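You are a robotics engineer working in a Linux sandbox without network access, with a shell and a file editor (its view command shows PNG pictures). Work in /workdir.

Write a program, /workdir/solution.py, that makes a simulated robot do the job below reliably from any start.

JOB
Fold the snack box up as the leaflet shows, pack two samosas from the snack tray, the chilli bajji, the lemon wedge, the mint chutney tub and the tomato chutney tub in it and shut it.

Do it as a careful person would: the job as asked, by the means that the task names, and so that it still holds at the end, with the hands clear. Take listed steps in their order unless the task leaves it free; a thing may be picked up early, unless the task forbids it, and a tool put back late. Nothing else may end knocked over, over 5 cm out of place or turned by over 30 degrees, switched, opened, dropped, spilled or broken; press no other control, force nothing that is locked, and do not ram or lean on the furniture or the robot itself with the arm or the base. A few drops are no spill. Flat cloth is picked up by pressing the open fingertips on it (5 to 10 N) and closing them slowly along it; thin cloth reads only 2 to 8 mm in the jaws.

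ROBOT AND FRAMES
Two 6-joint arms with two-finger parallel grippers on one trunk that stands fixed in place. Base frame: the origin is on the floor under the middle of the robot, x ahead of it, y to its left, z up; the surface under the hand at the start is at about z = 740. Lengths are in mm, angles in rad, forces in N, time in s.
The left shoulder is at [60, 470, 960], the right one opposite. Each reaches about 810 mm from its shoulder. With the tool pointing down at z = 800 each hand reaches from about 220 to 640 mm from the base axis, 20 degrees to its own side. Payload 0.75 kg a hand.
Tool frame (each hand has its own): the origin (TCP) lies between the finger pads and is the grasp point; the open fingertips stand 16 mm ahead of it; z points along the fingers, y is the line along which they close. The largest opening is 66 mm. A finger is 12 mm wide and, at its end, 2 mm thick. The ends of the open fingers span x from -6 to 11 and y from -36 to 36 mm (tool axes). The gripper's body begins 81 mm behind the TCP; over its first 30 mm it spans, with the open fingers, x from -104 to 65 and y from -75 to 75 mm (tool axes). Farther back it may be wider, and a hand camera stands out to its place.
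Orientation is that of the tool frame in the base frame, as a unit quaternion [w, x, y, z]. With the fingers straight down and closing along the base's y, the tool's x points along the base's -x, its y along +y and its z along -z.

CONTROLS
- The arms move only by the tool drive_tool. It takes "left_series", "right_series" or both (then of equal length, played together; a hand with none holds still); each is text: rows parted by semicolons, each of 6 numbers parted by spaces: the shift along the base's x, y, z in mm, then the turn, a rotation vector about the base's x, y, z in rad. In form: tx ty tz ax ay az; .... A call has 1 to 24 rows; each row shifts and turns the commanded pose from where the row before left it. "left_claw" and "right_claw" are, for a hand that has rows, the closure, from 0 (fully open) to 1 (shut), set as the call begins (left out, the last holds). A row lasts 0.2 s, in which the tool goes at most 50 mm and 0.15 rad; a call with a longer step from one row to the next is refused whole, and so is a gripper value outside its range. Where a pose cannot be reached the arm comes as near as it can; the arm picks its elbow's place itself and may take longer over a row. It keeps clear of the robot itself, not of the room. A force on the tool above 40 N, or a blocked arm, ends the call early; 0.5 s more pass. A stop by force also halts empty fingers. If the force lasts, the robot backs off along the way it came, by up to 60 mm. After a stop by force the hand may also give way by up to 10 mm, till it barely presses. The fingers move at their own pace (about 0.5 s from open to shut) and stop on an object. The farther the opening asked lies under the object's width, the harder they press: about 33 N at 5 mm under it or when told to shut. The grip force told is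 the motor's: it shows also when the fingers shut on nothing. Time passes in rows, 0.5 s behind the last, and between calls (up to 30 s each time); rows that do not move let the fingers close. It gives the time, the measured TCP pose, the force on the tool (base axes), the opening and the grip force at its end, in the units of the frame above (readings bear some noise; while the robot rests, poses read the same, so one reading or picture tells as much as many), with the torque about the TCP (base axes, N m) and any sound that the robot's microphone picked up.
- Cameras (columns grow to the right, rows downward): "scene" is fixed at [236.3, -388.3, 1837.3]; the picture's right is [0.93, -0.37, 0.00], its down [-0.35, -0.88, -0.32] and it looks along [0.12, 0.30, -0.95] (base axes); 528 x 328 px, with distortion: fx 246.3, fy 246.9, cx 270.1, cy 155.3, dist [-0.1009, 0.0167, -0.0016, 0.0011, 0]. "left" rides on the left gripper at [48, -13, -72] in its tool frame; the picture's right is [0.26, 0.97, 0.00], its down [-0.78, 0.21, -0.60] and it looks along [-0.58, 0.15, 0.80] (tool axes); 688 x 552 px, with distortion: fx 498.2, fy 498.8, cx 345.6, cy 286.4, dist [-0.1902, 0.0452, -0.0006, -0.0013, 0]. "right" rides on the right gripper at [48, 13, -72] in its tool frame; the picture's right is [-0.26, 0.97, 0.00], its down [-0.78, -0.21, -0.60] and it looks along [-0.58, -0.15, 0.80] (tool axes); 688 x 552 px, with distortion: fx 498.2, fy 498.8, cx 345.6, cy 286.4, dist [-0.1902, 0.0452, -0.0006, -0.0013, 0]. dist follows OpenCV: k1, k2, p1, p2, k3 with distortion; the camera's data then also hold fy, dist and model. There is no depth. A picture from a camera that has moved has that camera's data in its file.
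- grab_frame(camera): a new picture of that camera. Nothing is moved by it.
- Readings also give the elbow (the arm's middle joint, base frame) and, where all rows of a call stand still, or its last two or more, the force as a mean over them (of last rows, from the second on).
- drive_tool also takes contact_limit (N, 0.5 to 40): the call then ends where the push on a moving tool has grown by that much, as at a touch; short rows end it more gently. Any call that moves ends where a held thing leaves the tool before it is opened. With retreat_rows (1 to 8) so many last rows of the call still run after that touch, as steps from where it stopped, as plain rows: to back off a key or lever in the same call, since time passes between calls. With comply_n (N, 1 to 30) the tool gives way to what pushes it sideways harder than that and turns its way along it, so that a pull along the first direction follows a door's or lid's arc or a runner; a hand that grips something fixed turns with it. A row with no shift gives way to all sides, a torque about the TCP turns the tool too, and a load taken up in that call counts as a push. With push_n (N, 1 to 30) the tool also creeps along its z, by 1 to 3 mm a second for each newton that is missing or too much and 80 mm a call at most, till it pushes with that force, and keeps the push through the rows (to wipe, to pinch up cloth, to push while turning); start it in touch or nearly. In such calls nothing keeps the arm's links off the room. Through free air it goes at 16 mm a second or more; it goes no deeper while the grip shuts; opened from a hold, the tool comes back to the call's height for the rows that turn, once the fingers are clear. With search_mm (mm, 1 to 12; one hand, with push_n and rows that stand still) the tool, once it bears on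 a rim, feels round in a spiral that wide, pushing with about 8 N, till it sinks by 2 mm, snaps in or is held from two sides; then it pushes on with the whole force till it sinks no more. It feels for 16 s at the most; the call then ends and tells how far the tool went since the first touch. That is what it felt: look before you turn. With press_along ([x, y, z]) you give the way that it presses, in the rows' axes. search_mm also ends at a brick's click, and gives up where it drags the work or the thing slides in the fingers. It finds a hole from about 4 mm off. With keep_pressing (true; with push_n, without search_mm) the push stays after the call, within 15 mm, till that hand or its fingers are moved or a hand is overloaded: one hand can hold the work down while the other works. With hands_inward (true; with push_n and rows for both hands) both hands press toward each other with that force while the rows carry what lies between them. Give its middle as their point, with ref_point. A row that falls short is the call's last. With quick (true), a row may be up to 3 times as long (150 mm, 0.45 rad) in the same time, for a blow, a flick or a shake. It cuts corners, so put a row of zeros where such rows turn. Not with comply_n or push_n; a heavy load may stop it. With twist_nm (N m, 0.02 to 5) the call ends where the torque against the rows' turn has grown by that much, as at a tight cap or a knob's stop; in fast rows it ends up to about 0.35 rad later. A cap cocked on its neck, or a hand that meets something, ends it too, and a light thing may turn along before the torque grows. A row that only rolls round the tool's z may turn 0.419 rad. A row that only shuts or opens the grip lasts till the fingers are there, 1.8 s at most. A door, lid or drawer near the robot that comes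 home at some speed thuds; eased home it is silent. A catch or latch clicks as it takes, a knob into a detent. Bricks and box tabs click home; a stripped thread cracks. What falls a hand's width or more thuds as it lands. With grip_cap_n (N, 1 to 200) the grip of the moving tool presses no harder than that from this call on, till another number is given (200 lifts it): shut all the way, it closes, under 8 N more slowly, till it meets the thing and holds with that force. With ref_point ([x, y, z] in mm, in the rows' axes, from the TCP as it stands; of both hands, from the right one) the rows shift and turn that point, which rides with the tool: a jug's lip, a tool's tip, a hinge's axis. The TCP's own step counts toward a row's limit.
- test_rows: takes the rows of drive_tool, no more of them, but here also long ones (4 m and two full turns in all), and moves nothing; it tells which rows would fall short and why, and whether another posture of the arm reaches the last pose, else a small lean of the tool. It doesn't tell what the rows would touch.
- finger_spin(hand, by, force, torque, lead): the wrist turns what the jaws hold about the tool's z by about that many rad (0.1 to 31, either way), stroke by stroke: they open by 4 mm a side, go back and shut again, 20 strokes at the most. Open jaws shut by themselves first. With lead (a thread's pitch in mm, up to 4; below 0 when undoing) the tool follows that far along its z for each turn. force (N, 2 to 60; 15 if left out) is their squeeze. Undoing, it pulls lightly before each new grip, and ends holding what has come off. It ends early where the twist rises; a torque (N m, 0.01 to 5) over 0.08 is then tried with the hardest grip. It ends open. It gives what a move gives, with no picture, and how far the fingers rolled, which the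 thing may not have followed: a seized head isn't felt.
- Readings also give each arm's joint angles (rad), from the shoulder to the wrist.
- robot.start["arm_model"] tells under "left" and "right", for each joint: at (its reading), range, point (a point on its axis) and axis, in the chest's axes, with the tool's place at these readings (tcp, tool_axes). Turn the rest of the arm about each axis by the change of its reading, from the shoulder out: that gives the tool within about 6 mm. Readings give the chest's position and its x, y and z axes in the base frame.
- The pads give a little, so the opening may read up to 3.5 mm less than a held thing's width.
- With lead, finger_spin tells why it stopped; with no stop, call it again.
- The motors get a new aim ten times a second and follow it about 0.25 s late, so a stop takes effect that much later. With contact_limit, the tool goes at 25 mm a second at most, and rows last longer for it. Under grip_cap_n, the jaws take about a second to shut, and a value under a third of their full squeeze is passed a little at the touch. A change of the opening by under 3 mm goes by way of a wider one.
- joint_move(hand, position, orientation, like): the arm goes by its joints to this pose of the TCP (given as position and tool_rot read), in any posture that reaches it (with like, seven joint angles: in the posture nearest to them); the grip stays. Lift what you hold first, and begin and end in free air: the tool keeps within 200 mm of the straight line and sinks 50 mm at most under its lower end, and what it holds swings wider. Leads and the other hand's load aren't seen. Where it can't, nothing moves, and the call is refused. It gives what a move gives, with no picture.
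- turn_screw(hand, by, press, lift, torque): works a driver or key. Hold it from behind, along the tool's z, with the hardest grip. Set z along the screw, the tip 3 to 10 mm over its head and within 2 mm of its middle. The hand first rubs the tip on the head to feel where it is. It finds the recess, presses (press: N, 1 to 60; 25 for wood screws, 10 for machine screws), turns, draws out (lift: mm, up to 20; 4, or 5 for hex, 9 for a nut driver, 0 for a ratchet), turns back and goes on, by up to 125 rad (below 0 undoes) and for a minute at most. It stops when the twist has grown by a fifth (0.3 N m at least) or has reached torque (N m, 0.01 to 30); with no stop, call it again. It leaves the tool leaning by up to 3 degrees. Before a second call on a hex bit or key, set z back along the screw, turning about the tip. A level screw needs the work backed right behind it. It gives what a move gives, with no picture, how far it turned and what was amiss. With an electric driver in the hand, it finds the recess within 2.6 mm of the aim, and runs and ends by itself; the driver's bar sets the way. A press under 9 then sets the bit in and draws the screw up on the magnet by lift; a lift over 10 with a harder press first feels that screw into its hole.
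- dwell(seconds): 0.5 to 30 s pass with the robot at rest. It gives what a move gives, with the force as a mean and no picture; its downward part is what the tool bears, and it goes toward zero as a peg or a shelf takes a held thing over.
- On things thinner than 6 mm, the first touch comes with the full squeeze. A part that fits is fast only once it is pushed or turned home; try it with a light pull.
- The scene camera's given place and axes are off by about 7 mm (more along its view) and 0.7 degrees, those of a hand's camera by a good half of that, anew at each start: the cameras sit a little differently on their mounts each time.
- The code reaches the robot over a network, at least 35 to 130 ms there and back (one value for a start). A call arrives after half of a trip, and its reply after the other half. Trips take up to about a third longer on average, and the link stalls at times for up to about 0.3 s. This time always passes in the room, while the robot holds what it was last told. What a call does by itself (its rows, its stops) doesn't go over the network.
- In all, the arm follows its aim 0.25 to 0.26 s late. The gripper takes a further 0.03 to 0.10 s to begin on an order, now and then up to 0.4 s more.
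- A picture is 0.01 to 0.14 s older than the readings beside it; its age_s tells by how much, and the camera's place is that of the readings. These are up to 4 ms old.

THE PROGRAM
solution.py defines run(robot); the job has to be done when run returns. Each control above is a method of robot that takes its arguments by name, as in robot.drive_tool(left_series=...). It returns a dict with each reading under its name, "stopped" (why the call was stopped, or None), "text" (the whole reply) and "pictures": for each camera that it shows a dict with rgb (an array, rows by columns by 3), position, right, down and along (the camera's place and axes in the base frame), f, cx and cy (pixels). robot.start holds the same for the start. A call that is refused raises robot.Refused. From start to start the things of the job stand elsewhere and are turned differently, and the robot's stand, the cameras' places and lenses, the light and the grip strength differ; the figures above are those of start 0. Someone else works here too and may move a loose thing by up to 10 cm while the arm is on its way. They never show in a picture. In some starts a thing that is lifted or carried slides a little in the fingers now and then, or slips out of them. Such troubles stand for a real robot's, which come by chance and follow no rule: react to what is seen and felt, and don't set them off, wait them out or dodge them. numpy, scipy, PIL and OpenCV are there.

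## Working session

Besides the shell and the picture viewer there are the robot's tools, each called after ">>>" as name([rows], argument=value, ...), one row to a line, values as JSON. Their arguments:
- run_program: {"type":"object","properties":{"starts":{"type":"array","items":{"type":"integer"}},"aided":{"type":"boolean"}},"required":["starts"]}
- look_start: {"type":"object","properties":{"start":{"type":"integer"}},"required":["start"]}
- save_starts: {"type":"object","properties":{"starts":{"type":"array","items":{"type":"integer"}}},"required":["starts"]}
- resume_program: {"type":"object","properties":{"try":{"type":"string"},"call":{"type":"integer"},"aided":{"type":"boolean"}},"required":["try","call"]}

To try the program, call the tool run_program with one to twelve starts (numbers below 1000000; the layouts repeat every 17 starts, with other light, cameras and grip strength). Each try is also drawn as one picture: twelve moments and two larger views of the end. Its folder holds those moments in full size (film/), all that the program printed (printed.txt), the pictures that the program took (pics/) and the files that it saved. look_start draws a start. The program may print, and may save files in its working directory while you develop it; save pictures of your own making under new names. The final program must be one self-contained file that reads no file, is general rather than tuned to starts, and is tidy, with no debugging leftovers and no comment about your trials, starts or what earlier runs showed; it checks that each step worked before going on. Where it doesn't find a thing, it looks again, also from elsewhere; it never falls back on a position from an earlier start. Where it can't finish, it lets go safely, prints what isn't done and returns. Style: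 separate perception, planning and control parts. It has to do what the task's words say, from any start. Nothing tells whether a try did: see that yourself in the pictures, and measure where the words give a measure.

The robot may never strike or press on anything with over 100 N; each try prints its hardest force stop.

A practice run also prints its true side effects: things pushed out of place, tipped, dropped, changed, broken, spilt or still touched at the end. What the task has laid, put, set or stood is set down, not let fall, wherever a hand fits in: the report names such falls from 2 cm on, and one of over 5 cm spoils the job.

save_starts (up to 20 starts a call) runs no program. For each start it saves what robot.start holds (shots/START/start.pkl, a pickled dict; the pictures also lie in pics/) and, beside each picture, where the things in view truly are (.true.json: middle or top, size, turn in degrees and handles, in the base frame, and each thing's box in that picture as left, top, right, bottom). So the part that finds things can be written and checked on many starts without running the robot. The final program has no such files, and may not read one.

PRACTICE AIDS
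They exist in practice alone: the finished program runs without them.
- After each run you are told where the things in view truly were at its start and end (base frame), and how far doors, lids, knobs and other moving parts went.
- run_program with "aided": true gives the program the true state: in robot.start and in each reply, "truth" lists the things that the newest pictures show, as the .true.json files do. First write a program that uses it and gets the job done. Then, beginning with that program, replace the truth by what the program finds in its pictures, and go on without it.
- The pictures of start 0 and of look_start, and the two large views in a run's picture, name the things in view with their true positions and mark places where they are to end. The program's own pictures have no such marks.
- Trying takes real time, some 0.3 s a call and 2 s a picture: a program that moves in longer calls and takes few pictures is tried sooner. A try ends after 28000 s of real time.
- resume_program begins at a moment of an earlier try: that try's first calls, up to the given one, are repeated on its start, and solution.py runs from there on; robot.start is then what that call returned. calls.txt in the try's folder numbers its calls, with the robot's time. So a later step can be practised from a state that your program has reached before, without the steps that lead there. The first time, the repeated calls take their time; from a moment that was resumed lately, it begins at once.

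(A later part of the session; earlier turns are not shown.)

>>> run_program(starts=[34,36,39,29,41,44,45,50,23,30,35,38], aided=true)

```text
start 34: the program ran to its end; ended at 1106 s after 413 calls; force stops 0; side effects: none; picture: runs/067_start34/film.png
truly, at the start (base frame, mm): snack box middle [461.0, 15.0, 741.0], turned 158.0 degrees; samosa middle [375.0, 326.0, 762.0], turned -34.0 degrees; snack box inside top [460.0, 13.0, 743.0], turned 158.0 degrees; samosa middle [430.0, 365.0, 762.0], turned 26.0 degrees; lemon wedge middle [500.0, 437.0, 755.0], turned 66.0 degrees; mint chutney tub middle [421.0, -384.0, 755.0], turned 104.0 degrees; tomato chutney tub middle [470.0, -486.0, 755.0], turned 14.0 degrees; snack box right back ear middle [304.0, -50.0, 741.0], turned to 0.0 degrees (shut 90.0, open 0.0); snack box right lid wing middle [267.0, -164.0, 741.0], turned to 0.0 degrees (shut 90.0, open 0.0); snack box back wall middle [415.0, -97.0, 741.0], turned to -0.0 degrees (shut 90.0, open 0.0); snack box right side middle [349.0, 61.0, 741.0], turned to 0.0 degrees (shut 90.0, open 0.0); snack box right front ear middle [396.0, 174.0, 741.0], turned to -0.0 degrees (shut 90.0, open 0.0); snack box lid middle [370.0, -204.0, 741.0], turned to 0.0 degrees (shut 90.0, open 0.0); snack tray middle [438.0, 395.0, 746.0], turned -34.0 degrees; snack box inner wall middle [528.0, 176.0, 741.0], turned to 0.0 degrees (shut 90.0, open 0.0); snack box wall top middle [517.0, 152.0, 741.0], turned to -0.0 degrees (shut 90.0, open 0.0)
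truly, at the end (base frame, mm): snack box middle [392.0, -2.0, 741.0], turned 179.0 degrees; samosa middle [375.0, 326.0, 762.0], turned -34.0 degrees; snack box inside top [392.0, -3.0, 743.0], turned 179.0 degrees; samosa middle [430.0, 365.0, 762.0], turned 26.0 degrees; chilli bajji middle [450.0, 465.0, 756.0], turned 56.0 degrees; lemon wedge middle [500.0, 437.0, 755.0], turned 66.0 degrees; mint chutney tub middle [544.0, -415.0, 755.0], turned 103.0 degrees; tomato chutney tub middle [470.0, -486.0, 755.0], turned 14.0 degrees; snack box lid flap middle [389.0, -343.0, 792.0], turned to 1.2 degrees (shut 90.0, open 0.0); snack tray middle [438.0, 395.0, 746.0], turned -34.0 degrees; snack box right lid wing middle [279.0, -237.0, 765.0], turned to 0.1 degrees (shut 90.0, open 0.0); snack box lid middle [390.0, -235.0, 765.0], turned to 13.4 degrees (shut 90.0, open 0.0); snack box left lid wing middle [500.0, -239.0, 766.0], turned to 0.8 degrees (shut 90.0, open 0.0); snack box wall top middle [393.0, 92.0, 790.0], turned to 90.1 degrees (shut 90.0, open 0.0); snack box back wall middle [391.0, -122.0, 742.0], turned to 0.8 degrees (shut 90.0, open 0.0); snack box right back ear middle [322.0, -95.0, 765.0], turned to 87.9 degrees (shut 90.0, open 0.0)
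truly, parts that move: snack box right back ear turns from 90 (shut) to 0 (open) degrees: 0 at the start, -17.2 to 149.1 on the way, 87.9 at the end; snack box right lid wing turns from 90 (shut) to 0 (open) degrees: 0 at the start, 0 to 0.2 on the way, 0.1 at the end; snack box back wall turns from 90 (shut) to 0 (open) degrees: -0 at the start, -1.8 to 31.1 on the way, 0.8 at the end; snack box right side turns from 90 (shut) to 0 (open) degrees: 0 at the start, 0 to 142.3 on the way, 91.2 at the end; snack box right front ear turns from 90 (shut) to 0 (open) degrees: -0 at the start, -5.4 to 149.8 on the way, 89.6 at the end; snack box lid turns from 90 (shut) to 0 (open) degrees: 0 at the start, -1 to 45.2 on the way, 13.4 at the end; snack box inner wall turns from 90 (shut) to 0 (open) degrees: 0 at the start, 0 to 110.6 on the way, 89 at the end; snack box wall top turns from 90 (shut) to 0 (open) degrees: -0 at the start, -0 to 98.2 on the way, 90.1 at the end

start 36: the program ran to its end; ended at 1231 s after 519 calls; force stops 0; side effects: none; picture: runs/067_start36/film.png
truly, at the start (base frame, mm): snack box middle [424.0, -28.0, 741.0], turned 170.0 degrees; samosa middle [589.0, 349.0, 762.0], turned -73.0 degrees; snack box inside top [423.0, -29.0, 743.0], turned 170.0 degrees; samosa middle [558.0, 410.0, 762.0], turned -133.0 degrees; chilli bajji middle [684.0, 313.0, 756.0], turned -43.0 degrees; lemon wedge middle [648.0, 268.0, 755.0], turned -33.0 degrees; mint chutney tub middle [380.0, -489.0, 755.0], turned -46.0 degrees; tomato chutney tub middle [504.0, -466.0, 755.0], turned -18.0 degrees; snack box right back ear middle [284.0, -125.0, 741.0], turned to 0.0 degrees (shut 90.0, open 0.0); snack box back wall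 middle [403.0, -147.0, 741.0], turned to -0.0 degrees (shut 90.0, open 0.0); snack box right side middle [305.0, -7.0, 741.0], turned to 0.0 degrees (shut 90.0, open 0.0); snack box right lid wing middle [273.0, -244.0, 741.0], turned to 0.0 degrees (shut 90.0, open 0.0); snack box lid middle [383.0, -260.0, 741.0], turned to 0.0 degrees (shut 90.0, open 0.0); snack box left back ear middle [521.0, -167.0, 741.0], turned to 0.0 degrees (shut 90.0, open 0.0); snack box left lid wing middle [491.0, -283.0, 741.0], turned to 0.0 degrees (shut 90.0, open 0.0); snack box left side middle [542.0, -49.0, 741.0], turned to 0.0 degrees (shut 90.0, open 0.0)
truly, at the end (base frame, mm): snack box middle [395.0, 20.0, 741.0], turned 176.0 degrees; snack box inside top [395.0, 19.0, 743.0], turned 176.0 degrees; snack box wall top middle [403.0, 114.0, 790.0], turned to 90.0 degrees (shut 90.0, open 0.0); snack box front wall middle [403.0, 117.0, 766.0], turned to 89.4 degrees (shut 90.0, open 0.0); snack box inner wall middle [402.0, 110.0, 766.0], turned to 89.1 degrees (shut 90.0, open 0.0); snack box lid flap middle [402.0, 105.0, 765.0], turned to 85.6 degrees (shut 90.0, open 0.0); snack tray middle [616.0, 336.0, 746.0], turned -133.0 degrees; snack box back wall middle [388.0, -77.0, 766.0], turned to 87.5 degrees (shut 90.0, open 0.0); snack box right side middle [299.0, 28.0, 766.0], turned to 89.5 degrees (shut 90.0, open 0.0); snack box right lid wing middle [307.0, 23.0, 768.0], turned to 100.9 degrees (shut 90.0, open 0.0)
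truly, parts that move: snack box right back ear turns from 90 (shut) to 0 (open) degrees: 0 at the start, -17.5 to 150 on the way, 89.4 at the end; snack box back wall turns from 90 (shut) to 0 (open) degrees: -0 at the start, -1 to 89.7 on the way, 87.5 at the end; snack box right side turns from 90 (shut) to 0 (open) degrees: 0 at the start, 0 to 142.4 on the way, 89.5 at the end; snack box right lid wing turns from 90 (shut) to 0 (open) degrees: 0 at the start, 0 to 170.7 on the way, 100.9 at the end; snack box lid turns from 90 (shut) to 0 (open) degrees: 0 at the start, -1 to 94.1 on the way, 94.1 at the end; snack box left back ear turns from 90 (shut) to 0 (open) degrees: 0 at the start, -9.8 to 148.7 on the way, 89.5 at the end; snack box left lid wing turns from 90 (shut) to 0 (open) degrees: 0 at the start, 0 to 159.4 on the way, 94.6 at the end; snack box left side turns from 90 (shut) to 0 (open) degrees: 0 at the start, 0 to 139.2 on the way, 91.1 at the end

start 39: the program ran to its end; ended at 1408 s after 599 calls; force stops 0; side effects: none; picture: runs/067_start39/film.png
truly, at the start (base frame, mm): snack box middle [437.0, 62.0, 741.0], turned 176.0 degrees; samosa middle [574.0, 366.0, 762.0], turned 87.0 degrees; snack box inside top [437.0, 60.0, 743.0], turned 176.0 degrees; samosa middle [581.0, 299.0, 762.0], turned 27.0 degrees; chilli bajji middle [497.0, 433.0, 756.0], turned 117.0 degrees; lemon wedge middle [546.0, 463.0, 755.0], turned 127.0 degrees; mint chutney tub middle [377.0, -496.0, 755.0], turned -133.0 degrees; tomato chutney tub middle [276.0, -292.0, 755.0], turned 101.0 degrees; snack box right back ear middle [309.0, -50.0, 741.0], turned to 0.0 degrees (shut 90.0, open 0.0); snack box back wall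 middle [429.0, -59.0, 741.0], turned to -0.0 degrees (shut 90.0, open 0.0); snack box right lid wing middle [311.0, -170.0, 741.0], turned to 0.0 degrees (shut 90.0, open 0.0); snack box lid middle [422.0, -174.0, 741.0], turned to 0.0 degrees (shut 90.0, open 0.0); snack box right side middle [316.0, 70.0, 741.0], turned to 0.0 degrees (shut 90.0, open 0.0); snack box inner wall middle [448.0, 237.0, 741.0], turned to 0.0 degrees (shut 90.0, open 0.0); snack box wall top middle [446.0, 210.0, 741.0], turned to -0.0 degrees (shut 90.0, open 0.0); snack box left back ear middle [549.0, -66.0, 741.0], turned to 0.0 degrees (shut 90.0, open 0.0)
truly, at the end (base frame, mm): snack tray middle [554.0, 385.0, 746.0], turned 29.0 degrees; snack box wall top middle [392.0, 118.0, 790.0], turned to 89.8 degrees (shut 90.0, open 0.0); snack box front wall middle [393.0, 122.0, 766.0], turned to 89.4 degrees (shut 90.0, open 0.0); snack box inner wall middle [392.0, 115.0, 766.0], turned to 89.4 degrees (shut 90.0, open 0.0); snack box lid flap middle [392.0, 110.0, 764.0], turned to 85.5 degrees (shut 90.0, open 0.0); snack box back wall middle [386.0, -73.0, 766.0], turned to 87.5 degrees (shut 90.0, open 0.0); snack box right side middle [293.0, 28.0, 766.0], turned to 89.5 degrees (shut 90.0, open 0.0); snack box lid middle [389.0, 18.0, 787.0], turned to 94.2 degrees (shut 90.0, open 0.0); snack box right lid wing middle [300.0, 24.0, 768.0], turned to 97.4 degrees (shut 90.0, open 0.0)
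truly, parts that move: snack box right back ear turns from 90 (shut) to 0 (open) degrees: 0 at the start, -19.9 to 149.1 on the way, 89.4 at the end; snack box back wall turns from 90 (shut) to 0 (open) degrees: -0 at the start, -2.1 to 90.5 on the way, 87.5 at the end; snack box right lid wing turns from 90 (shut) to 0 (open) degrees: 0 at the start, 0 to 165.3 on the way, 97.4 at the end; snack box lid turns from 90 (shut) to 0 (open) degrees: 0 at the start, -1 to 94.2 on the way, 94.2 at the end; snack box right side turns from 90 (shut) to 0 (open) degrees: 0 at the start, 0 to 143.2 on the way, 89.5 at the end; snack box inner wall turns from 90 (shut) to 0 (open) degrees: 0 at the start, 0 to 110.8 on the way, 89.4 at the end; snack box wall top turns from 90 (shut) to 0 (open) degrees: -0 at the start, -0 to 97.4 on the way, 89.8 at the end; snack box left back ear turns from 90 (shut) to 0 (open) degrees: 0 at the start, -7.5 to 148.6 on the way, 89.5 at the end

start 29: the program ran to its end; ended at 1270 s after 546 calls; force stops 0; side effects: none; picture: runs/067_start29/film.png
truly, at the start (base frame, mm): snack box middle [392.0, -49.0, 741.0], turned 179.0 degrees; samosa middle [465.0, 308.0, 762.0], turned -105.0 degrees; snack box inside top [391.0, -51.0, 743.0], turned 179.0 degrees; samosa middle [520.0, 270.0, 762.0], turned -45.0 degrees; chilli bajji middle [621.0, 283.0, 756.0], turned -15.0 degrees; lemon wedge middle [611.0, 227.0, 755.0], turned -5.0 degrees; tomato chutney tub middle [483.0, -553.0, 755.0], turned -14.0 degrees; snack box back wall middle [390.0, -170.0, 741.0], turned to -0.0 degrees (shut 90.0, open 0.0); snack box right back ear middle [269.0, -167.0, 741.0], turned to 0.0 degrees (shut 90.0,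 open 0.0); snack box left back ear middle [510.0, -171.0, 741.0], turned to 0.0 degrees (shut 90.0, open 0.0); snack box right side middle [271.0, -47.0, 741.0], turned to 0.0 degrees (shut 90.0, open 0.0); snack box left side middle [512.0, -51.0, 741.0], turned to 0.0 degrees (shut 90.0, open 0.0); snack box lid middle [388.0, -285.0, 741.0], turned to 0.0 degrees (shut 90.0, open 0.0); snack box right lid wing middle [277.0, -287.0, 741.0], turned to 0.0 degrees (shut 90.0, open 0.0); snack box left lid wing middle [499.0, -290.0, 741.0], turned to 0.0 degrees (shut 90.0, open 0.0); snack box front wall middle [393.0, 72.0, 741.0], turned to -0.0 degrees (shut 90.0, open 0.0)
truly, at the end (base frame, mm): snack box inside top [391.0, -23.0, 743.0], turned 176.0 degrees; snack tray middle [553.0, 270.0, 746.0], turned -104.0 degrees; snack box back wall middle [384.0, -118.0, 766.0], turned to 87.5 degrees (shut 90.0, open 0.0); snack box wall top middle [397.0, 72.0, 790.0], turned to 89.1 degrees (shut 90.0, open 0.0); snack box front wall middle [397.0, 76.0, 766.0], turned to 89.4 degrees (shut 90.0, open 0.0); snack box lid flap middle [396.0, 64.0, 764.0], turned to 85.5 degrees (shut 90.0, open 0.0); snack box lid middle [390.0, -28.0, 787.0], turned to 94.1 degrees (shut 90.0, open 0.0)
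truly, parts that move: snack box back wall turns from 90 (shut) to 0 (open) degrees: -0 at the start, -1.7 to 90.5 on the way, 87.5 at the end; snack box right back ear turns from 90 (shut) to 0 (open) degrees: 0 at the start, -17.3 to 150.4 on the way, 89.4 at the end; snack box left back ear turns from 90 (shut) to 0 (open) degrees: 0 at the start, -10.5 to 146.2 on the way, 89.4 at the end; snack box right side turns from 90 (shut) to 0 (open) degrees: 0 at the start, 0 to 142.3 on the way, 89.1 at the end; snack box left side turns from 90 (shut) to 0 (open) degrees: 0 at the start, 0 to 139.6 on the way, 89.1 at the end; snack box lid turns from 90 (shut) to 0 (open) degrees: 0 at the start, -0.9 to 94.1 on the way, 94.1 at the end; snack box right lid wing turns from 90 (shut) to 0 (open) degrees: 0 at the start, 0 to 165.2 on the way, 95.8 at the end; snack box left lid wing turns from 90 (shut) to 0 (open) degrees: 0 at the start, 0 to 170.7 on the way, 97.3 at the end

start 41: the program ran to its end; ended at 1439 s after 602 calls; force stops 0; side effects: none; picture: runs/067_start41/film.png
truly, at the start (base frame, mm): snack box middle [359.0, -87.0, 741.0], turned -161.0 degrees; samosa middle [406.0, 247.0, 762.0], turned -28.0 degrees; snack box inside top [359.0, -88.0, 743.0], turned -161.0 degrees; samosa middle [456.0, 292.0, 762.0], turned 32.0 degrees; chilli bajji middle [467.0, 393.0, 756.0], turned 62.0 degrees; lemon wedge middle [519.0, 370.0, 755.0], turned 72.0 degrees; mint chutney tub middle [627.0, -444.0, 755.0], turned 63.0 degrees; tomato chutney tub middle [336.0, -577.0, 755.0], turned -10.0 degrees; snack box left front ear middle [433.0, 68.0, 741.0], turned to -0.0 degrees (shut 90.0, open 0.0); snack box inner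 wall middle [302.0, 79.0, 741.0], turned to 0.0 degrees (shut 90.0, open 0.0); snack box wall top middle [311.0, 54.0, 741.0], turned to -0.0 degrees (shut 90.0, open 0.0); snack box front wall middle [320.0, 28.0, 741.0], turned to -0.0 degrees (shut 90.0, open 0.0); snack tray middle [462.0, 322.0, 746.0], turned -28.0 degrees; snack box left side middle [473.0, -47.0, 741.0], turned to 0.0 degrees (shut 90.0, open 0.0); snack box right side middle [245.0, -126.0, 741.0], turned to 0.0 degrees (shut 90.0, open 0.0); snack box back wall middle [398.0, -201.0, 741.0], turned to -0.0 degrees (shut 90.0, open 0.0)
truly, at the end (base frame, mm): snack box inside top [383.0, 18.0, 743.0], turned -179.0 degrees; snack tray middle [465.0, 322.0, 746.0], turned -29.0 degrees; snack box wall top middle [380.0, 113.0, 790.0], turned to 89.9 degrees (shut 90.0, open 0.0); snack box front wall middle [380.0, 116.0, 766.0], turned to 89.4 degrees (shut 90.0, open 0.0); snack box inner wall middle [380.0, 109.0, 766.0], turned to 89.3 degrees (shut 90.0, open 0.0); snack box lid flap middle [380.0, 105.0, 765.0], turned to 85.6 degrees (shut 90.0, open 0.0); snack box back wall middle [385.0, -78.0, 766.0], turned to 87.5 degrees (shut 90.0, open 0.0); snack box lid middle [383.0, 13.0, 787.0], turned to 94.0 degrees (shut 90.0, open 0.0)
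truly, parts that move: snack box left front ear turns from 90 (shut) to 0 (open) degrees: -0 at the start, -6.1 to 148.2 on the way, 89.6 at the end; snack box inner wall turns from 90 (shut) to 0 (open) degrees: 0 at the start, 0 to 110.6 on the way, 89.3 at the end; snack box wall top turns from 90 (shut) to 0 (open) degrees: -0 at the start, -0 to 98 on the way, 89.9 at the end; snack box front wall turns from 90 (shut) to 0 (open) degrees: -0 at the start, -0 to 90.6 on the way, 89.4 at the end; snack box left side turns from 90 (shut) to 0 (open) degrees: 0 at the start, 0 to 137.5 on the way, 91 at the end; snack box right side turns from 90 (shut) to 0 (open) degrees: 0 at the start, 0 to 139.6 on the way, 89.1 at the end; snack box back wall turns from 90 (shut) to 0 (open) degrees: -0 at the start, -0.8 to 89.2 on the way, 87.5 at the end; snack box right lid wing turns from 90 (shut) to 0 (open) degrees: 0 at the start, 0 to 172 on the way, 100.4 at the end

start 44: the program ran to its end; ended at 1264 s after 523 calls; force stops 0; side effects: none; picture: runs/067_start44/film.png
truly, at the start (base frame, mm): snack box middle [419.0, 44.0, 741.0], turned -176.0 degrees; samosa middle [577.0, 458.0, 762.0], turned -146.0 degrees; snack box inside top [419.0, 43.0, 743.0], turned -176.0 degrees; samosa middle [594.0, 393.0, 762.0], turned -86.0 degrees; chilli bajji middle [678.0, 337.0, 756.0], turned -56.0 degrees; lemon wedge middle [634.0, 300.0, 755.0], turned -46.0 degrees; mint chutney tub middle [360.0, -512.0, 755.0], turned -71.0 degrees; tomato chutney tub middle [368.0, -385.0, 755.0], turned 74.0 degrees; snack box right back ear middle [307.0, -84.0, 741.0], turned to 0.0 degrees (shut 90.0, open 0.0); snack box back wall middle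 [428.0, -76.0, 741.0], turned to -0.0 degrees (shut 90.0, open 0.0); snack box right lid wing middle [325.0, -202.0, 741.0], turned to 0.0 degrees (shut 90.0, open 0.0); snack box inner wall middle [407.0, 219.0, 741.0], turned to 0.0 degrees (shut 90.0, open 0.0); snack box wall top middle [409.0, 192.0, 741.0], turned to -0.0 degrees (shut 90.0, open 0.0); snack box lid middle [435.0, -192.0, 741.0], turned to 0.0 degrees (shut 90.0, open 0.0); snack box front wall middle [411.0, 165.0, 741.0], turned to -0.0 degrees (shut 90.0, open 0.0); snack box right side middle [299.0, 36.0, 741.0], turned to 0.0 degrees (shut 90.0, open 0.0)
truly, at the end (base frame, mm): snack box inside top [364.0, 13.0, 743.0], turned 175.0 degrees; snack box wall top middle [373.0, 108.0, 790.0], turned to 90.3 degrees (shut 90.0, open 0.0); snack box front wall middle [373.0, 111.0, 766.0], turned to 89.4 degrees (shut 90.0, open 0.0); snack box inner wall middle [372.0, 104.0, 766.0], turned to 88.9 degrees (shut 90.0, open 0.0); snack box lid flap middle [372.0, 99.0, 765.0], turned to 85.6 degrees (shut 90.0, open 0.0); snack tray middle [615.0, 373.0, 746.0], turned -144.0 degrees; snack box back wall middle [356.0, -83.0, 766.0], turned to 87.5 degrees (shut 90.0, open 0.0)
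truly, parts that move: snack box right back ear turns from 90 (shut) to 0 (open) degrees: 0 at the start, -14.6 to 149.3 on the way, 89.4 at the end; snack box back wall turns from 90 (shut) to 0 (open) degrees: -0 at the start, -1.9 to 90.5 on the way, 87.5 at the end; snack box right lid wing turns from 90 (shut) to 0 (open) degrees: 0 at the start, 0 to 166.5 on the way, 97 at the end; snack box inner wall turns from 90 (shut) to 0 (open) degrees: 0 at the start, 0 to 110.5 on the way, 88.9 at the end; snack box wall top turns from 90 (shut) to 0 (open) degrees: -0 at the start, -0 to 97.9 on the way, 90.3 at the end; snack box lid turns from 90 (shut) to 0 (open) degrees: 0 at the start, -0.9 to 94.1 on the way, 94.1 at the end; snack box front wall turns from 90 (shut) to 0 (open) degrees: -0 at the start, -0 to 90.6 on the way, 89.4 at the end; snack box right side turns from 90 (shut) to 0 (open) degrees: 0 at the start, 0 to 141.6 on the way, 89.5 at the end

start 45: the program ran to its end; ended at 1293 s after 529 calls; force stops 0; side effects: none; picture: runs/067_start45/film.png
truly, at the start (base frame, mm): snack box middle [472.0, -16.0, 741.0], turned 179.0 degrees; samosa middle [528.0, 332.0, 762.0], turned 45.0 degrees; snack box inside top [472.0, -18.0, 743.0], turned 179.0 degrees; samosa middle [499.0, 393.0, 762.0], turned 105.0 degrees; chilli bajji middle [405.0, 432.0, 756.0], turned 135.0 degrees; lemon wedge middle [442.0, 476.0, 755.0], turned 145.0 degrees; mint chutney tub middle [418.0, -469.0, 755.0], turned 57.0 degrees; tomato chutney tub middle [658.0, -376.0, 755.0], turned -22.0 degrees; snack box right back ear middle [350.0, -134.0, 741.0], turned to 0.0 degrees (shut 90.0, open 0.0); snack box right side middle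 [352.0, -14.0, 741.0], turned to 0.0 degrees (shut 90.0, open 0.0); snack box back wall middle [470.0, -137.0, 741.0], turned to -0.0 degrees (shut 90.0, open 0.0); snack box right lid wing middle [357.0, -253.0, 741.0], turned to 0.0 degrees (shut 90.0, open 0.0); snack box right front ear middle [354.0, 109.0, 741.0], turned to -0.0 degrees (shut 90.0, open 0.0); snack box inner wall middle [476.0, 159.0, 741.0], turned to 0.0 degrees (shut 90.0, open 0.0); snack box wall top middle [475.0, 132.0, 741.0], turned to -0.0 degrees (shut 90.0, open 0.0); snack box lid middle [468.0, -252.0, 741.0], turned to 0.0 degrees (shut 90.0, open 0.0)
truly, at the end (base frame, mm): snack box middle [400.0, 14.0, 741.0], turned 180.0 degrees; snack box inside top [400.0, 13.0, 743.0], turned 180.0 degrees; snack tray middle [472.0, 407.0, 746.0], turned 46.0 degrees; snack box wall top middle [401.0, 108.0, 790.0], turned to 89.4 degrees (shut 90.0, open 0.0); snack box front wall middle [401.0, 111.0, 766.0], turned to 89.4 degrees (shut 90.0, open 0.0); snack box inner wall middle [401.0, 104.0, 766.0], turned to 89.7 degrees (shut 90.0, open 0.0); snack box lid flap middle [401.0, 99.0, 764.0], turned to 85.4 degrees (shut 90.0, open 0.0); snack box back wall middle [399.0, -83.0, 766.0], turned to 87.5 degrees (shut 90.0, open 0.0)
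truly, parts that move: snack box right back ear turns from 90 (shut) to 0 (open) degrees: 0 at the start, -18.2 to 150 on the way, 89.4 at the end; snack box right side turns from 90 (shut) to 0 (open) degrees: 0 at the start, 0 to 142.7 on the way, 89.1 at the end; snack box back wall turns from 90 (shut) to 0 (open) degrees: -0 at the start, -1 to 90.5 on the way, 87.5 at the end; snack box right lid wing turns from 90 (shut) to 0 (open) degrees: 0 at the start, 0 to 166.1 on the way, 98.4 at the end; snack box right front ear turns from 90 (shut) to 0 (open) degrees: -0 at the start, -6.2 to 149 on the way, 89.6 at the end; snack box inner wall turns from 90 (shut) to 0 (open) degrees: 0 at the start, 0 to 110.5 on the way, 89.7 at the end; snack box wall top turns from 90 (shut) to 0 (open) degrees: -0 at the start, -0 to 98.1 on the way, 89.4 at the end; snack box lid turns from 90 (shut) to 0 (open) degrees: 0 at the start, -1 to 94.3 on the way, 94.3 at the end

start 50: the program ran to its end; ended at 1546 s after 647 calls; force stops 0; side effects: none; picture: runs/067_start50/film.png
truly, at the start (base frame, mm): snack box middle [375.0, 76.0, 741.0], turned 176.0 degrees; samosa middle [508.0, 491.0, 762.0], turned -150.0 degrees; snack box inside top [375.0, 74.0, 743.0], turned 176.0 degrees; samosa middle [519.0, 424.0, 762.0], turned -90.0 degrees; chilli bajji middle [598.0, 361.0, 756.0], turned -60.0 degrees; lemon wedge middle [551.0, 329.0, 755.0], turned -51.0 degrees; mint chutney tub middle [327.0, -348.0, 755.0], turned -151.0 degrees; tomato chutney tub middle [338.0, -503.0, 755.0], turned 9.0 degrees; snack box inner wall middle [389.0, 250.0, 741.0], turned to 0.0 degrees (shut 90.0, open 0.0); snack box wall top middle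 [387.0, 223.0, 741.0], turned to -0.0 degrees (shut 90.0, open 0.0); snack box right back ear middle [246.0, -35.0, 741.0], turned to 0.0 degrees (shut 90.0, open 0.0); snack box front wall middle [384.0, 196.0, 741.0], turned to -0.0 degrees (shut 90.0, open 0.0); snack box right front ear middle [264.0, 207.0, 741.0], turned to -0.0 degrees (shut 90.0, open 0.0); snack box right lid wing middle [247.0, -155.0, 741.0], turned to 0.0 degrees (shut 90.0, open 0.0); snack box back wall middle [366.0, -45.0, 741.0], turned to -0.0 degrees (shut 90.0, open 0.0); snack box lid middle [358.0, -160.0, 741.0], turned to 0.0 degrees (shut 90.0, open 0.0)
truly, at the end (base frame, mm): snack box inside top [383.0, 12.0, 743.0], turned -179.0 degrees; snack tray middle [542.0, 401.0, 746.0], turned -152.0 degrees; snack box wall top middle [381.0, 107.0, 790.0], turned to 89.7 degrees (shut 90.0, open 0.0); snack box front wall middle [381.0, 111.0, 766.0], turned to 89.4 degrees (shut 90.0, open 0.0); snack box inner wall middle [381.0, 104.0, 766.0], turned to 89.5 degrees (shut 90.0, open 0.0); snack box lid flap middle [381.0, 99.0, 766.0], turned to 85.9 degrees (shut 90.0, open 0.0); snack box back wall middle [384.0, -84.0, 766.0], turned to 87.5 degrees (shut 90.0, open 0.0)
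truly, parts that move: snack box inner wall turns from 90 (shut) to 0 (open) degrees: 0 at the start, 0 to 109.7 on the way, 89.5 at the end; snack box wall top turns from 90 (shut) to 0 (open) degrees: -0 at the start, -0 to 97.5 on the way, 89.7 at the end; snack box right back ear turns from 90 (shut) to 0 (open) degrees: 0 at the start, -27.1 to 150 on the way, 89.4 at the end; snack box front wall turns from 90 (shut) to 0 (open) degrees: -0 at the start, -0 to 90.6 on the way, 89.4 at the end; snack box right front ear turns from 90 (shut) to 0 (open) degrees: -0 at the start, -27.1 to 150.1 on the way, 89.6 at the end; snack box right lid wing turns from 90 (shut) to 0 (open) degrees: 0 at the start, 0 to 167.4 on the way, 98.6 at the end; snack box back wall turns from 90 (shut) to 0 (open) degrees: -0 at the start, -2 to 90.5 on the way, 87.5 at the end; snack box lid turns from 90 (shut) to 0 (open) degrees: 0 at the start, -1 to 93.8 on the way, 93.8 at the end

start 23: the program ran to its end; ended at 1268 s after 556 calls; force stops 0; side effects: none; picture: runs/067_start23/film.png
truly, at the start (base frame, mm): snack box middle [332.0, 39.0, 741.0], turned 174.0 degrees; samosa middle [391.0, 365.0, 762.0], turned -40.0 degrees; snack box inside top [332.0, 37.0, 743.0], turned 174.0 degrees; samosa middle [333.0, 399.0, 762.0], turned -100.0 degrees; chilli bajji middle [490.0, 386.0, 756.0], turned -10.0 degrees; lemon wedge middle [485.0, 329.0, 755.0], turned 0.0 degrees; mint chutney tub middle [263.0, -388.0, 755.0], turned -67.0 degrees; tomato chutney tub middle [377.0, -389.0, 755.0], turned -102.0 degrees; snack tray middle [421.0, 369.0, 746.0], turned -100.0 degrees; snack box inner wall middle [351.0, 213.0, 741.0], turned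 to 0.0 degrees (shut 90.0, open 0.0); snack box wall top middle [348.0, 186.0, 741.0], turned to -0.0 degrees (shut 90.0, open 0.0); snack box front wall middle [345.0, 159.0, 741.0], turned to -0.0 degrees (shut 90.0, open 0.0); snack box left front ear middle [465.0, 147.0, 741.0], turned to -0.0 degrees (shut 90.0, open 0.0); snack box back wall middle [319.0, -81.0, 741.0], turned to -0.0 degrees (shut 90.0, open 0.0); snack box right back ear middle [200.0, -68.0, 741.0], turned to 0.0 degrees (shut 90.0, open 0.0); snack box right front ear middle [226.0, 173.0, 741.0], turned to -0.0 degrees (shut 90.0, open 0.0)
truly, at the end (base frame, mm): snack box inside top [386.0, 12.0, 743.0], turned 178.0 degrees; snack tray middle [424.0, 357.0, 746.0], turned -101.0 degrees; snack box wall top middle [389.0, 107.0, 790.0], turned to 89.9 degrees (shut 90.0, open 0.0); snack box front wall middle [389.0, 111.0, 766.0], turned to 89.4 degrees (shut 90.0, open 0.0); snack box inner wall middle [388.0, 103.0, 766.0], turned to 89.3 degrees (shut 90.0, open 0.0); snack box lid flap middle [388.0, 99.0, 765.0], turned to 85.5 degrees (shut 90.0, open 0.0); snack box back wall middle [383.0, -84.0, 766.0], turned to 87.5 degrees (shut 90.0, open 0.0)
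truly, parts that move: snack box inner wall turns from 90 (shut) to 0 (open) degrees: 0 at the start, 0 to 110 on the way, 89.3 at the end; snack box wall top turns from 90 (shut) to 0 (open) degrees: -0 at the start, -0 to 97.9 on the way, 89.9 at the end; snack box front wall turns from 90 (shut) to 0 (open) degrees: -0 at the start, -0 to 90.6 on the way, 89.4 at the end; snack box left front ear turns from 90 (shut) to 0 (open) degrees: -0 at the start, -9.4 to 149.4 on the way, 89.6 at the end; snack box back wall turns from 90 (shut) to 0 (open) degrees: -0 at the start, -1.3 to 90.5 on the way, 87.5 at the end; snack box right back ear turns from 90 (shut) to 0 (open) degrees: 0 at the start, -16.8 to 148.4 on the way, 89.4 at the end; snack box right front ear turns from 90 (shut) to 0 (open) degrees: -0 at the start, -5 to 149.5 on the way, 89.6 at the end; snack box lid flap turns from 90 (shut) to 0 (open) degrees: 0 at the start, -25.6 to 95 on the way, 85.5 at the end

start 30: the program ran to its end; ended at 1203 s after 610 calls; force stops 0; side effects: none; picture: runs/067_start30/film.png
truly, at the start (base frame, mm): snack box middle [438.0, -32.0, 741.0], turned 169.0 degrees; samosa middle [488.0, 349.0, 762.0], turned 163.0 degrees; snack box inside top [437.0, -34.0, 743.0], turned 169.0 degrees; samosa middle [555.0, 342.0, 762.0], turned 103.0 degrees; chilli bajji middle [405.0, 290.0, 756.0], turned -167.0 degrees; lemon wedge middle [387.0, 345.0, 755.0], turned -157.0 degrees; mint chutney tub middle [566.0, -440.0, 755.0], turned -9.0 degrees; tomato chutney tub middle [422.0, -486.0, 755.0], turned 140.0 degrees; snack box right front ear middle [343.0, 111.0, 741.0], turned to -0.0 degrees (shut 90.0, open 0.0); snack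 box inner wall middle [471.0, 139.0, 741.0], turned to 0.0 degrees (shut 90.0, open 0.0); snack box wall top middle [466.0, 113.0, 741.0], turned to -0.0 degrees (shut 90.0, open 0.0); snack box front wall middle [461.0, 86.0, 741.0], turned to -0.0 degrees (shut 90.0, open 0.0); snack tray middle [462.0, 334.0, 746.0], turned 103.0 degrees; snack box right back ear middle [297.0, -128.0, 741.0], turned to 0.0 degrees (shut 90.0, open 0.0); snack box right side middle [319.0, -10.0, 741.0], turned to 0.0 degrees (shut 90.0, open 0.0); snack box back wall middle [415.0, -151.0, 741.0], turned to -0.0 degrees (shut 90.0, open 0.0)
truly, at the end (base frame, mm): snack box middle [415.0, -13.0, 741.0], turned 175.0 degrees; samosa middle [488.0, 349.0, 762.0], turned 163.0 degrees; snack box inside top [415.0, -15.0, 743.0], turned 175.0 degrees; samosa middle [555.0, 342.0, 762.0], turned 103.0 degrees; lemon wedge middle [387.0, 345.0, 755.0], turned -157.0 degrees; mint chutney tub middle [566.0, -440.0, 755.0], turned -9.0 degrees; tomato chutney tub middle [422.0, -486.0, 755.0], turned 140.0 degrees; snack box lid flap middle [382.0, -359.0, 742.0], turned to 0.0 degrees (shut 90.0, open 0.0); snack tray middle [462.0, 334.0, 746.0], turned 103.0 degrees; snack box right lid wing middle [282.0, -241.0, 742.0], turned to 0.1 degrees (shut 90.0, open 0.0); snack box lid middle [393.0, -248.0, 741.0], turned to -0.0 degrees (shut 90.0, open 0.0); snack box left lid wing middle [503.0, -262.0, 742.0], turned to 0.6 degrees (shut 90.0, open 0.0); snack box right back ear middle [304.0, -123.0, 765.0], turned to -4.0 degrees (shut 90.0, open 0.0); snack box wall top middle [427.0, 112.0, 783.0], turned to 43.2 degrees (shut 90.0, open 0.0); snack box back wall middle [404.0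, -133.0, 741.0], turned to 0.0 degrees (shut 90.0, open 0.0); snack box inner wall middle [425.0, 90.0, 794.0], turned to 65.9 degrees (shut 90.0, open 0.0)
truly, parts that move: snack box right front ear turns from 90 (shut) to 0 (open) degrees: -0 at the start, -4.4 to 150.1 on the way, 87.7 at the end; snack box inner wall turns from 90 (shut) to 0 (open) degrees: 0 at the start, 0 to 121.9 on the way, 65.9 at the end; snack box wall top turns from 90 (shut) to 0 (open) degrees: -0 at the start, -0 to 97.8 on the way, 43.2 at the end; snack box front wall turns from 90 (shut) to 0 (open) degrees: -0 at the start, -0 to 90.6 on the way, 52.3 at the end; snack box right back ear turns from 90 (shut) to 0 (open) degrees: 0 at the start, -16.6 to 0 on the way, -4 at the end; snack box right side turns from 90 (shut) to 0 (open) degrees: 0 at the start, 0 to 142.1 on the way, 84.6 at the end; snack box back wall turns from 90 (shut) to 0 (open) degrees: -0 at the start, -0.1 to 10.3 on the way, 0 at the end; snack box lid flap turns from 90 (shut) to 0 (open) degrees: 0 at the start, 0 to 0.1 on the way, 0 at the end

start 35: the program ran to its end; ended at 1236 s after 529 calls; force stops 0; side effects: none; picture: runs/067_start35/film.png
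truly, at the start (base frame, mm): snack box middle [469.0, 71.0, 741.0], turned -179.0 degrees; samosa middle [437.0, 501.0, 762.0], turned 178.0 degrees; snack box inside top [469.0, 70.0, 743.0], turned -179.0 degrees; samosa middle [504.0, 510.0, 762.0], turned 118.0 degrees; chilli bajji middle [371.0, 423.0, 756.0], turned -152.0 degrees; lemon wedge middle [340.0, 472.0, 755.0], turned -142.0 degrees; mint chutney tub middle [467.0, -361.0, 755.0], turned 55.0 degrees; tomato chutney tub middle [414.0, -472.0, 755.0], turned 47.0 degrees; snack tray middle [415.0, 479.0, 746.0], turned 118.0 degrees; snack box inner wall middle [465.0, 246.0, 741.0], turned to 0.0 degrees (shut 90.0, open 0.0); snack box wall top middle [465.0, 220.0, 741.0], turned to -0.0 degrees (shut 90.0, open 0.0); snack box right front ear middle [345.0, 191.0, 741.0], turned to -0.0 degrees (shut 90.0, open 0.0); snack box front wall middle [466.0, 192.0, 741.0], turned to -0.0 degrees (shut 90.0, open 0.0); snack box left front ear middle [586.0, 197.0, 741.0], turned to -0.0 degrees (shut 90.0, open 0.0); snack box right side middle [348.0, 69.0, 741.0], turned to 0.0 degrees (shut 90.0, open 0.0)
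truly, at the end (base frame, mm): snack box inside top [370.0, 38.0, 743.0], turned -178.0 degrees; snack tray middle [419.0, 479.0, 746.0], turned 119.0 degrees; snack box wall top middle [367.0, 133.0, 790.0], turned to 90.4 degrees (shut 90.0, open 0.0); snack box front wall middle [367.0, 136.0, 766.0], turned to 89.4 degrees (shut 90.0, open 0.0); snack box inner wall middle [367.0, 129.0, 766.0], turned to 88.7 degrees (shut 90.0, open 0.0); snack box lid flap middle [367.0, 125.0, 765.0], turned to 85.7 degrees (shut 90.0, open 0.0); snack box back wall middle [374.0, -58.0, 766.0], turned to 87.5 degrees (shut 90.0, open 0.0); snack box lid middle [370.0, 33.0, 787.0], turned to 94.0 degrees (shut 90.0, open 0.0); snack box right side middle [273.0, 36.0, 766.0], turned to 89.5 degrees (shut 90.0, open 0.0); snack box right lid wing middle [281.0, 32.0, 768.0], turned to 98.7 degrees (shut 90.0, open 0.0)
truly, parts that move: snack box inner wall turns from 90 (shut) to 0 (open) degrees: 0 at the start, 0 to 109.7 on the way, 88.7 at the end; snack box wall top turns from 90 (shut) to 0 (open) degrees: -0 at the start, -0 to 98 on the way, 90.4 at the end; snack box right front ear turns from 90 (shut) to 0 (open) degrees: -0 at the start, -0.7 to 149.4 on the way, 89.6 at the end; snack box front wall turns from 90 (shut) to 0 (open) degrees: -0 at the start, -0 to 90.6 on the way, 89.4 at the end; snack box left front ear turns from 90 (shut) to 0 (open) degrees: -0 at the start, -9.1 to 148.5 on the way, 89.6 at the end; snack box right side turns from 90 (shut) to 0 (open) degrees: 0 at the start, 0 to 141.5 on the way, 89.5 at the end; snack box lid flap turns from 90 (shut) to 0 (open) degrees: 0 at the start, -23.1 to 105.3 on the way, 85.7 at the end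; snack box right lid wing turns from 90 (shut) to 0 (open) degrees: 0 at the start, 0 to 168.7 on the way, 98.7 at the end

start 38: the program ran to its end; ended at 1259 s after 535 calls; force stops 0; side effects: none; picture: runs/067_start38/film.png
truly, at the start (base frame, mm): snack box middle [380.0, -4.0, 741.0], turned 174.0 degrees; samosa middle [682.0, 363.0, 762.0], turned 165.0 degrees; snack box inside top [380.0, -6.0, 743.0], turned 174.0 degrees; samosa middle [749.0, 357.0, 762.0], turned 105.0 degrees; chilli bajji middle [601.0, 301.0, 756.0], turned -165.0 degrees; lemon wedge middle [581.0, 356.0, 755.0], turned -155.0 degrees; mint chutney tub middle [533.0, -470.0, 755.0], turned -131.0 degrees; tomato chutney tub middle [537.0, -384.0, 755.0], turned -121.0 degrees; snack box back wall middle [368.0, -125.0, 741.0], turned to -0.0 degrees (shut 90.0, open 0.0); snack box right back ear middle [248.0, -112.0, 741.0], turned to 0.0 degrees (shut 90.0, open 0.0); snack box lid middle [356.0, -239.0, 741.0], turned to 0.0 degrees (shut 90.0, open 0.0); snack box right lid wing middle [246.0, -232.0, 741.0], turned to 0.0 degrees (shut 90.0, open 0.0); snack box right side middle [260.0, 8.0, 741.0], turned to 0.0 degrees (shut 90.0, open 0.0); snack box inner wall middle [397.0, 170.0, 741.0], turned to 0.0 degrees (shut 90.0, open 0.0); snack box left back ear middle [488.0, -136.0, 741.0], turned to 0.0 degrees (shut 90.0, open 0.0); snack box wall top middle [395.0, 143.0, 741.0], turned to -0.0 degrees (shut 90.0, open 0.0)
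truly, at the end (base frame, mm): snack box inside top [391.0, 1.0, 743.0], turned 177.0 degrees; snack box wall top middle [396.0, 96.0, 789.0], turned to 91.5 degrees (shut 90.0, open 0.0); snack box front wall middle [396.0, 99.0, 766.0], turned to 89.4 degrees (shut 90.0, open 0.0); snack box back wall middle [385.0, -95.0, 766.0], turned to 87.5 degrees (shut 90.0, open 0.0); snack box inner wall middle [396.0, 92.0, 766.0], turned to 87.7 degrees (shut 90.0, open 0.0); snack box lid flap middle [396.0, 88.0, 767.0], turned to 86.1 degrees (shut 90.0, open 0.0); snack tray middle [662.0, 344.0, 746.0], turned 106.0 degrees
truly, parts that move: snack box back wall turns from 90 (shut) to 0 (open) degrees: -0 at the start, -1.9 to 89.6 on the way, 87.5 at the end; snack box right back ear turns from 90 (shut) to 0 (open) degrees: 0 at the start, -24 to 149.7 on the way, 89.4 at the end; snack box lid turns from 90 (shut) to 0 (open) degrees: 0 at the start, -1 to 93.5 on the way, 93.5 at the end; snack box right lid wing turns from 90 (shut) to 0 (open) degrees: 0 at the start, 0 to 172 on the way, 99.6 at the end; snack box right side turns from 90 (shut) to 0 (open) degrees: 0 at the start, 0 to 144.7 on the way, 89.3 at the end; snack box inner wall turns from 90 (shut) to 0 (open) degrees: 0 at the start, 0 to 110.3 on the way, 87.7 at the end; snack box left back ear turns from 90 (shut) to 0 (open) degrees: 0 at the start, -10 to 148.7 on the way, 89.5 at the end; snack box wall top turns from 90 (shut) to 0 (open) degrees: -0 at the start, -0 to 98.1 on the way, 91.5 at the end
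```

```bash
cd /workdir; grep -e TROUBLE -e GAVE -e CRASH runs/067_*/dbg.txt | cut -c6-170; grep -n "STEP 9" runs/067_start34/dbg.txt; awk '/STEP 9/{p=1} p' runs/067_start34/dbg.txt | grep -v "best look" | cut -c1-150 | head -50
```

```text
067_start30/dbg.txt:[187] TROUBLE the jaws have not got astride the front wall
067_start30/dbg.txt:[328] TROUBLE the front stands at only 54 degrees
067_start30/dbg.txt:[462] TROUBLE the front stands at only 54 degrees
067_start30/dbg.txt:[603] TROUBLE the front stands at only 53 degrees
067_start30/dbg.txt:[610] GAVE UP the front stands at only 53 degrees
067_start34/dbg.txt:[314] TROUBLE the back stands at only 9 degrees
067_start34/dbg.txt:[347] TROUBLE the back stands at only 6 degrees
067_start34/dbg.txt:[380] TROUBLE the back stands at only 5 degrees
067_start34/dbg.txt:[413] TROUBLE the back stands at only 3 degrees
067_start34/dbg.txt:[413] GAVE UP the back stands at only 3 degrees
067_start36/dbg.txt:[393] TROUBLE the chilli bajji is not where it was
067_start39/dbg.txt:[496] TROUBLE the mint chutney tub is not between the jaws
067_start39/dbg.txt:[509] TROUBLE the mint chutney tub is not where it was
067_start41/dbg.txt:[532] TROUBLE the tomato chutney tub is not between the jaws
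067_start44/dbg.txt:[204] TROUBLE the box does not look as expected
067_start50/dbg.txt:[61] TROUBLE the side+ stands at only -10 degrees
067_start50/dbg.txt:[417] TROUBLE the wing+ stands at only 77 degrees
163:[288] ==== STEP 9 fold the back wall up wall 1447 cpu 22
[288] ==== STEP 9 fold the back wall up wall 1447 cpu 22
[290] look r 112/126 at 380 10 89 err -0.7 4.8 0.7  | 
[291] best get under the blank's end room 20 cost 0.10
[291] best take hold of the box room 26 cost 0.29
[293] look r 54/54 at 380 10 89 err -0.9 5.2 0.7  | 
[297] pinch l [-11.  97.  21.] lag [0.8 0.1 0.3] ex [1. 0. 1.] w 1.7 sq 33
[299] under r [-332.   19.   25.] lag [-0.   0.7 -0.3] ex [ 1. -2. -2.] w 65.6 sq 0
[300] hold l [  2. 101.   7.] lag [-11.7  -5.3  14.9] ex [ 1.  1. -4.] w 1.7 sq 33
[303] lifted r [ -3.  23. 262.] lag [-4.2 -2.7  0.1] ex [-1.  1.  1.] w 65.4 sq 0
[313] look r 156/167 at 383 4 89 err -1.1 3.9 0.8 b=9 lid=12 | flap=1 lid=15 b=7
[314] TROUBLE the back stands at only 9 degrees
[321] look l 117/151 at 383 6 89 err 1.2 4.0 0.9 b=4 lid=19 bear+=85 | 
[321] look r 127/133 at 383 6 89 err 1.2 4.0 0.9  | 
[323] look r 72/93 at 383 6 89 err 1.4 4.1 0.9 flap=-3 bear-=85 | 
[324] best get under the blank's end room 20 cost 0.10
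[324] best take hold of the box room 26 cost 0.29
[326] look r 27/32 at 378 0 90 err -4.8 8.7 1.3 lid=17 flap=0 | 
[330] pinch l [-4. 93. 21.] lag [ 0.8 -0.7  0.6] ex [2. 0. 1.] w 1.8 sq 33
[332] under r [-332.   19.   25.] lag [0.4 0.7 0.1] ex [0. 0. 0.] w 65.4 sq 0
[333] hold l [ 4. 96. 10.] lag [-7.  -4.4 11. ] ex [ 2.  1. -6.] w 1.8 sq 33
[336] lifted r [ -4.  22. 262.] lag [-3.3 -2.5 -0.1] ex [-1.  1.  1.] w 65.4 sq 0
[346] look r 157/167 at 384 0 89 err -0.5 4.1 1.0 b=6 lid=11 side-=88 | b=5
[347] TROUBLE the back stands at only 6 degrees
[354] look l 121/152 at 384 2 89 err 1.6 4.3 1.0 b=3 lid=18 | 
[354] look r 128/132 at 384 2 89 err 1.6 4.3 1.0  | 
[356] look r 75/96 at 384 3 89 err 1.8 4.4 1.0  | 
[357] best get under the blank's end room 20 cost 0.10
[357] best take hold of the box room 26 cost 0.29
[359] look r 34/36 at 380 -2 90 err -2.7 8.4 1.3  | 
[363] pinch l [-5. 93. 21.] lag [ 0.  -0.1  0.3] ex [-0. -0. -0.] w 1.9 sq 33
[365] under r [-332.   20.   25.] lag [ 0.6  0.2 -0.1] ex [ 1. -1. -1.] w 65.4 sq 0
[366] hold l [ 1. 95. 14.] lag [-6.  -2.9  7.4] ex [ 1.  1. -9.] w 1.9 sq 33
[369] lifted r [ -5.  23. 262.] lag [-3.  -2.7 -0.2] ex [0. 0. 1.] w 65.4 sq 0
[379] look r 156/165 at 385 -2 89 err -0.6 4.4 0.2 inner=88 b=5 lid=11 | b=3
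[380] TROUBLE the back stands at only 5 degrees
[387] look l 125/154 at 385 1 89 err 1.9 4.3 0.2 b=1 lid=17 fear-=92 | 
[387] look r 129/132 at 385 1 89 err 1.9 4.3 0.2  | 
[389] look r 77/100 at 385 1 89 err 2.0 4.3 0.2  | 
[390] best get under the blank's end room 20 cost 0.10
[390] best take hold of the box room 26 cost 0.29
[392] look r 31/36 at 384 0 89 err 1.3 4.6 0.2 flap=-5 | 
[396] pinch l [-9. 97. 21.] lag [-0.4 -0.1  0.9] ex [2. 1. 3.] w 1.7 sq 32
[398] under r [-332.   19.   25.] lag [ 0.5  0.6 -0. ] ex [ 1. -2. -1.] w 65.4 sq 0
[399] hold l [-6. 98. 16.] lag [-3.3 -2.5  4.9] ex [  1.   0. -11.] w 1.7 sq 33
[402] lifted r [ -5.  25. 261.] lag [-2.8 -4.5  0.3] ex [-0.  0.  1.] w 65.4 sq 0
[412] look r 154/160 at 385 -4 89 err -0.5 5.1 1.1 b=3 lid=11 | lid=13 b=1
[413] TROUBLE the back stands at only 3 degrees
[413] GAVE UP the back stands at only 3 degrees
```

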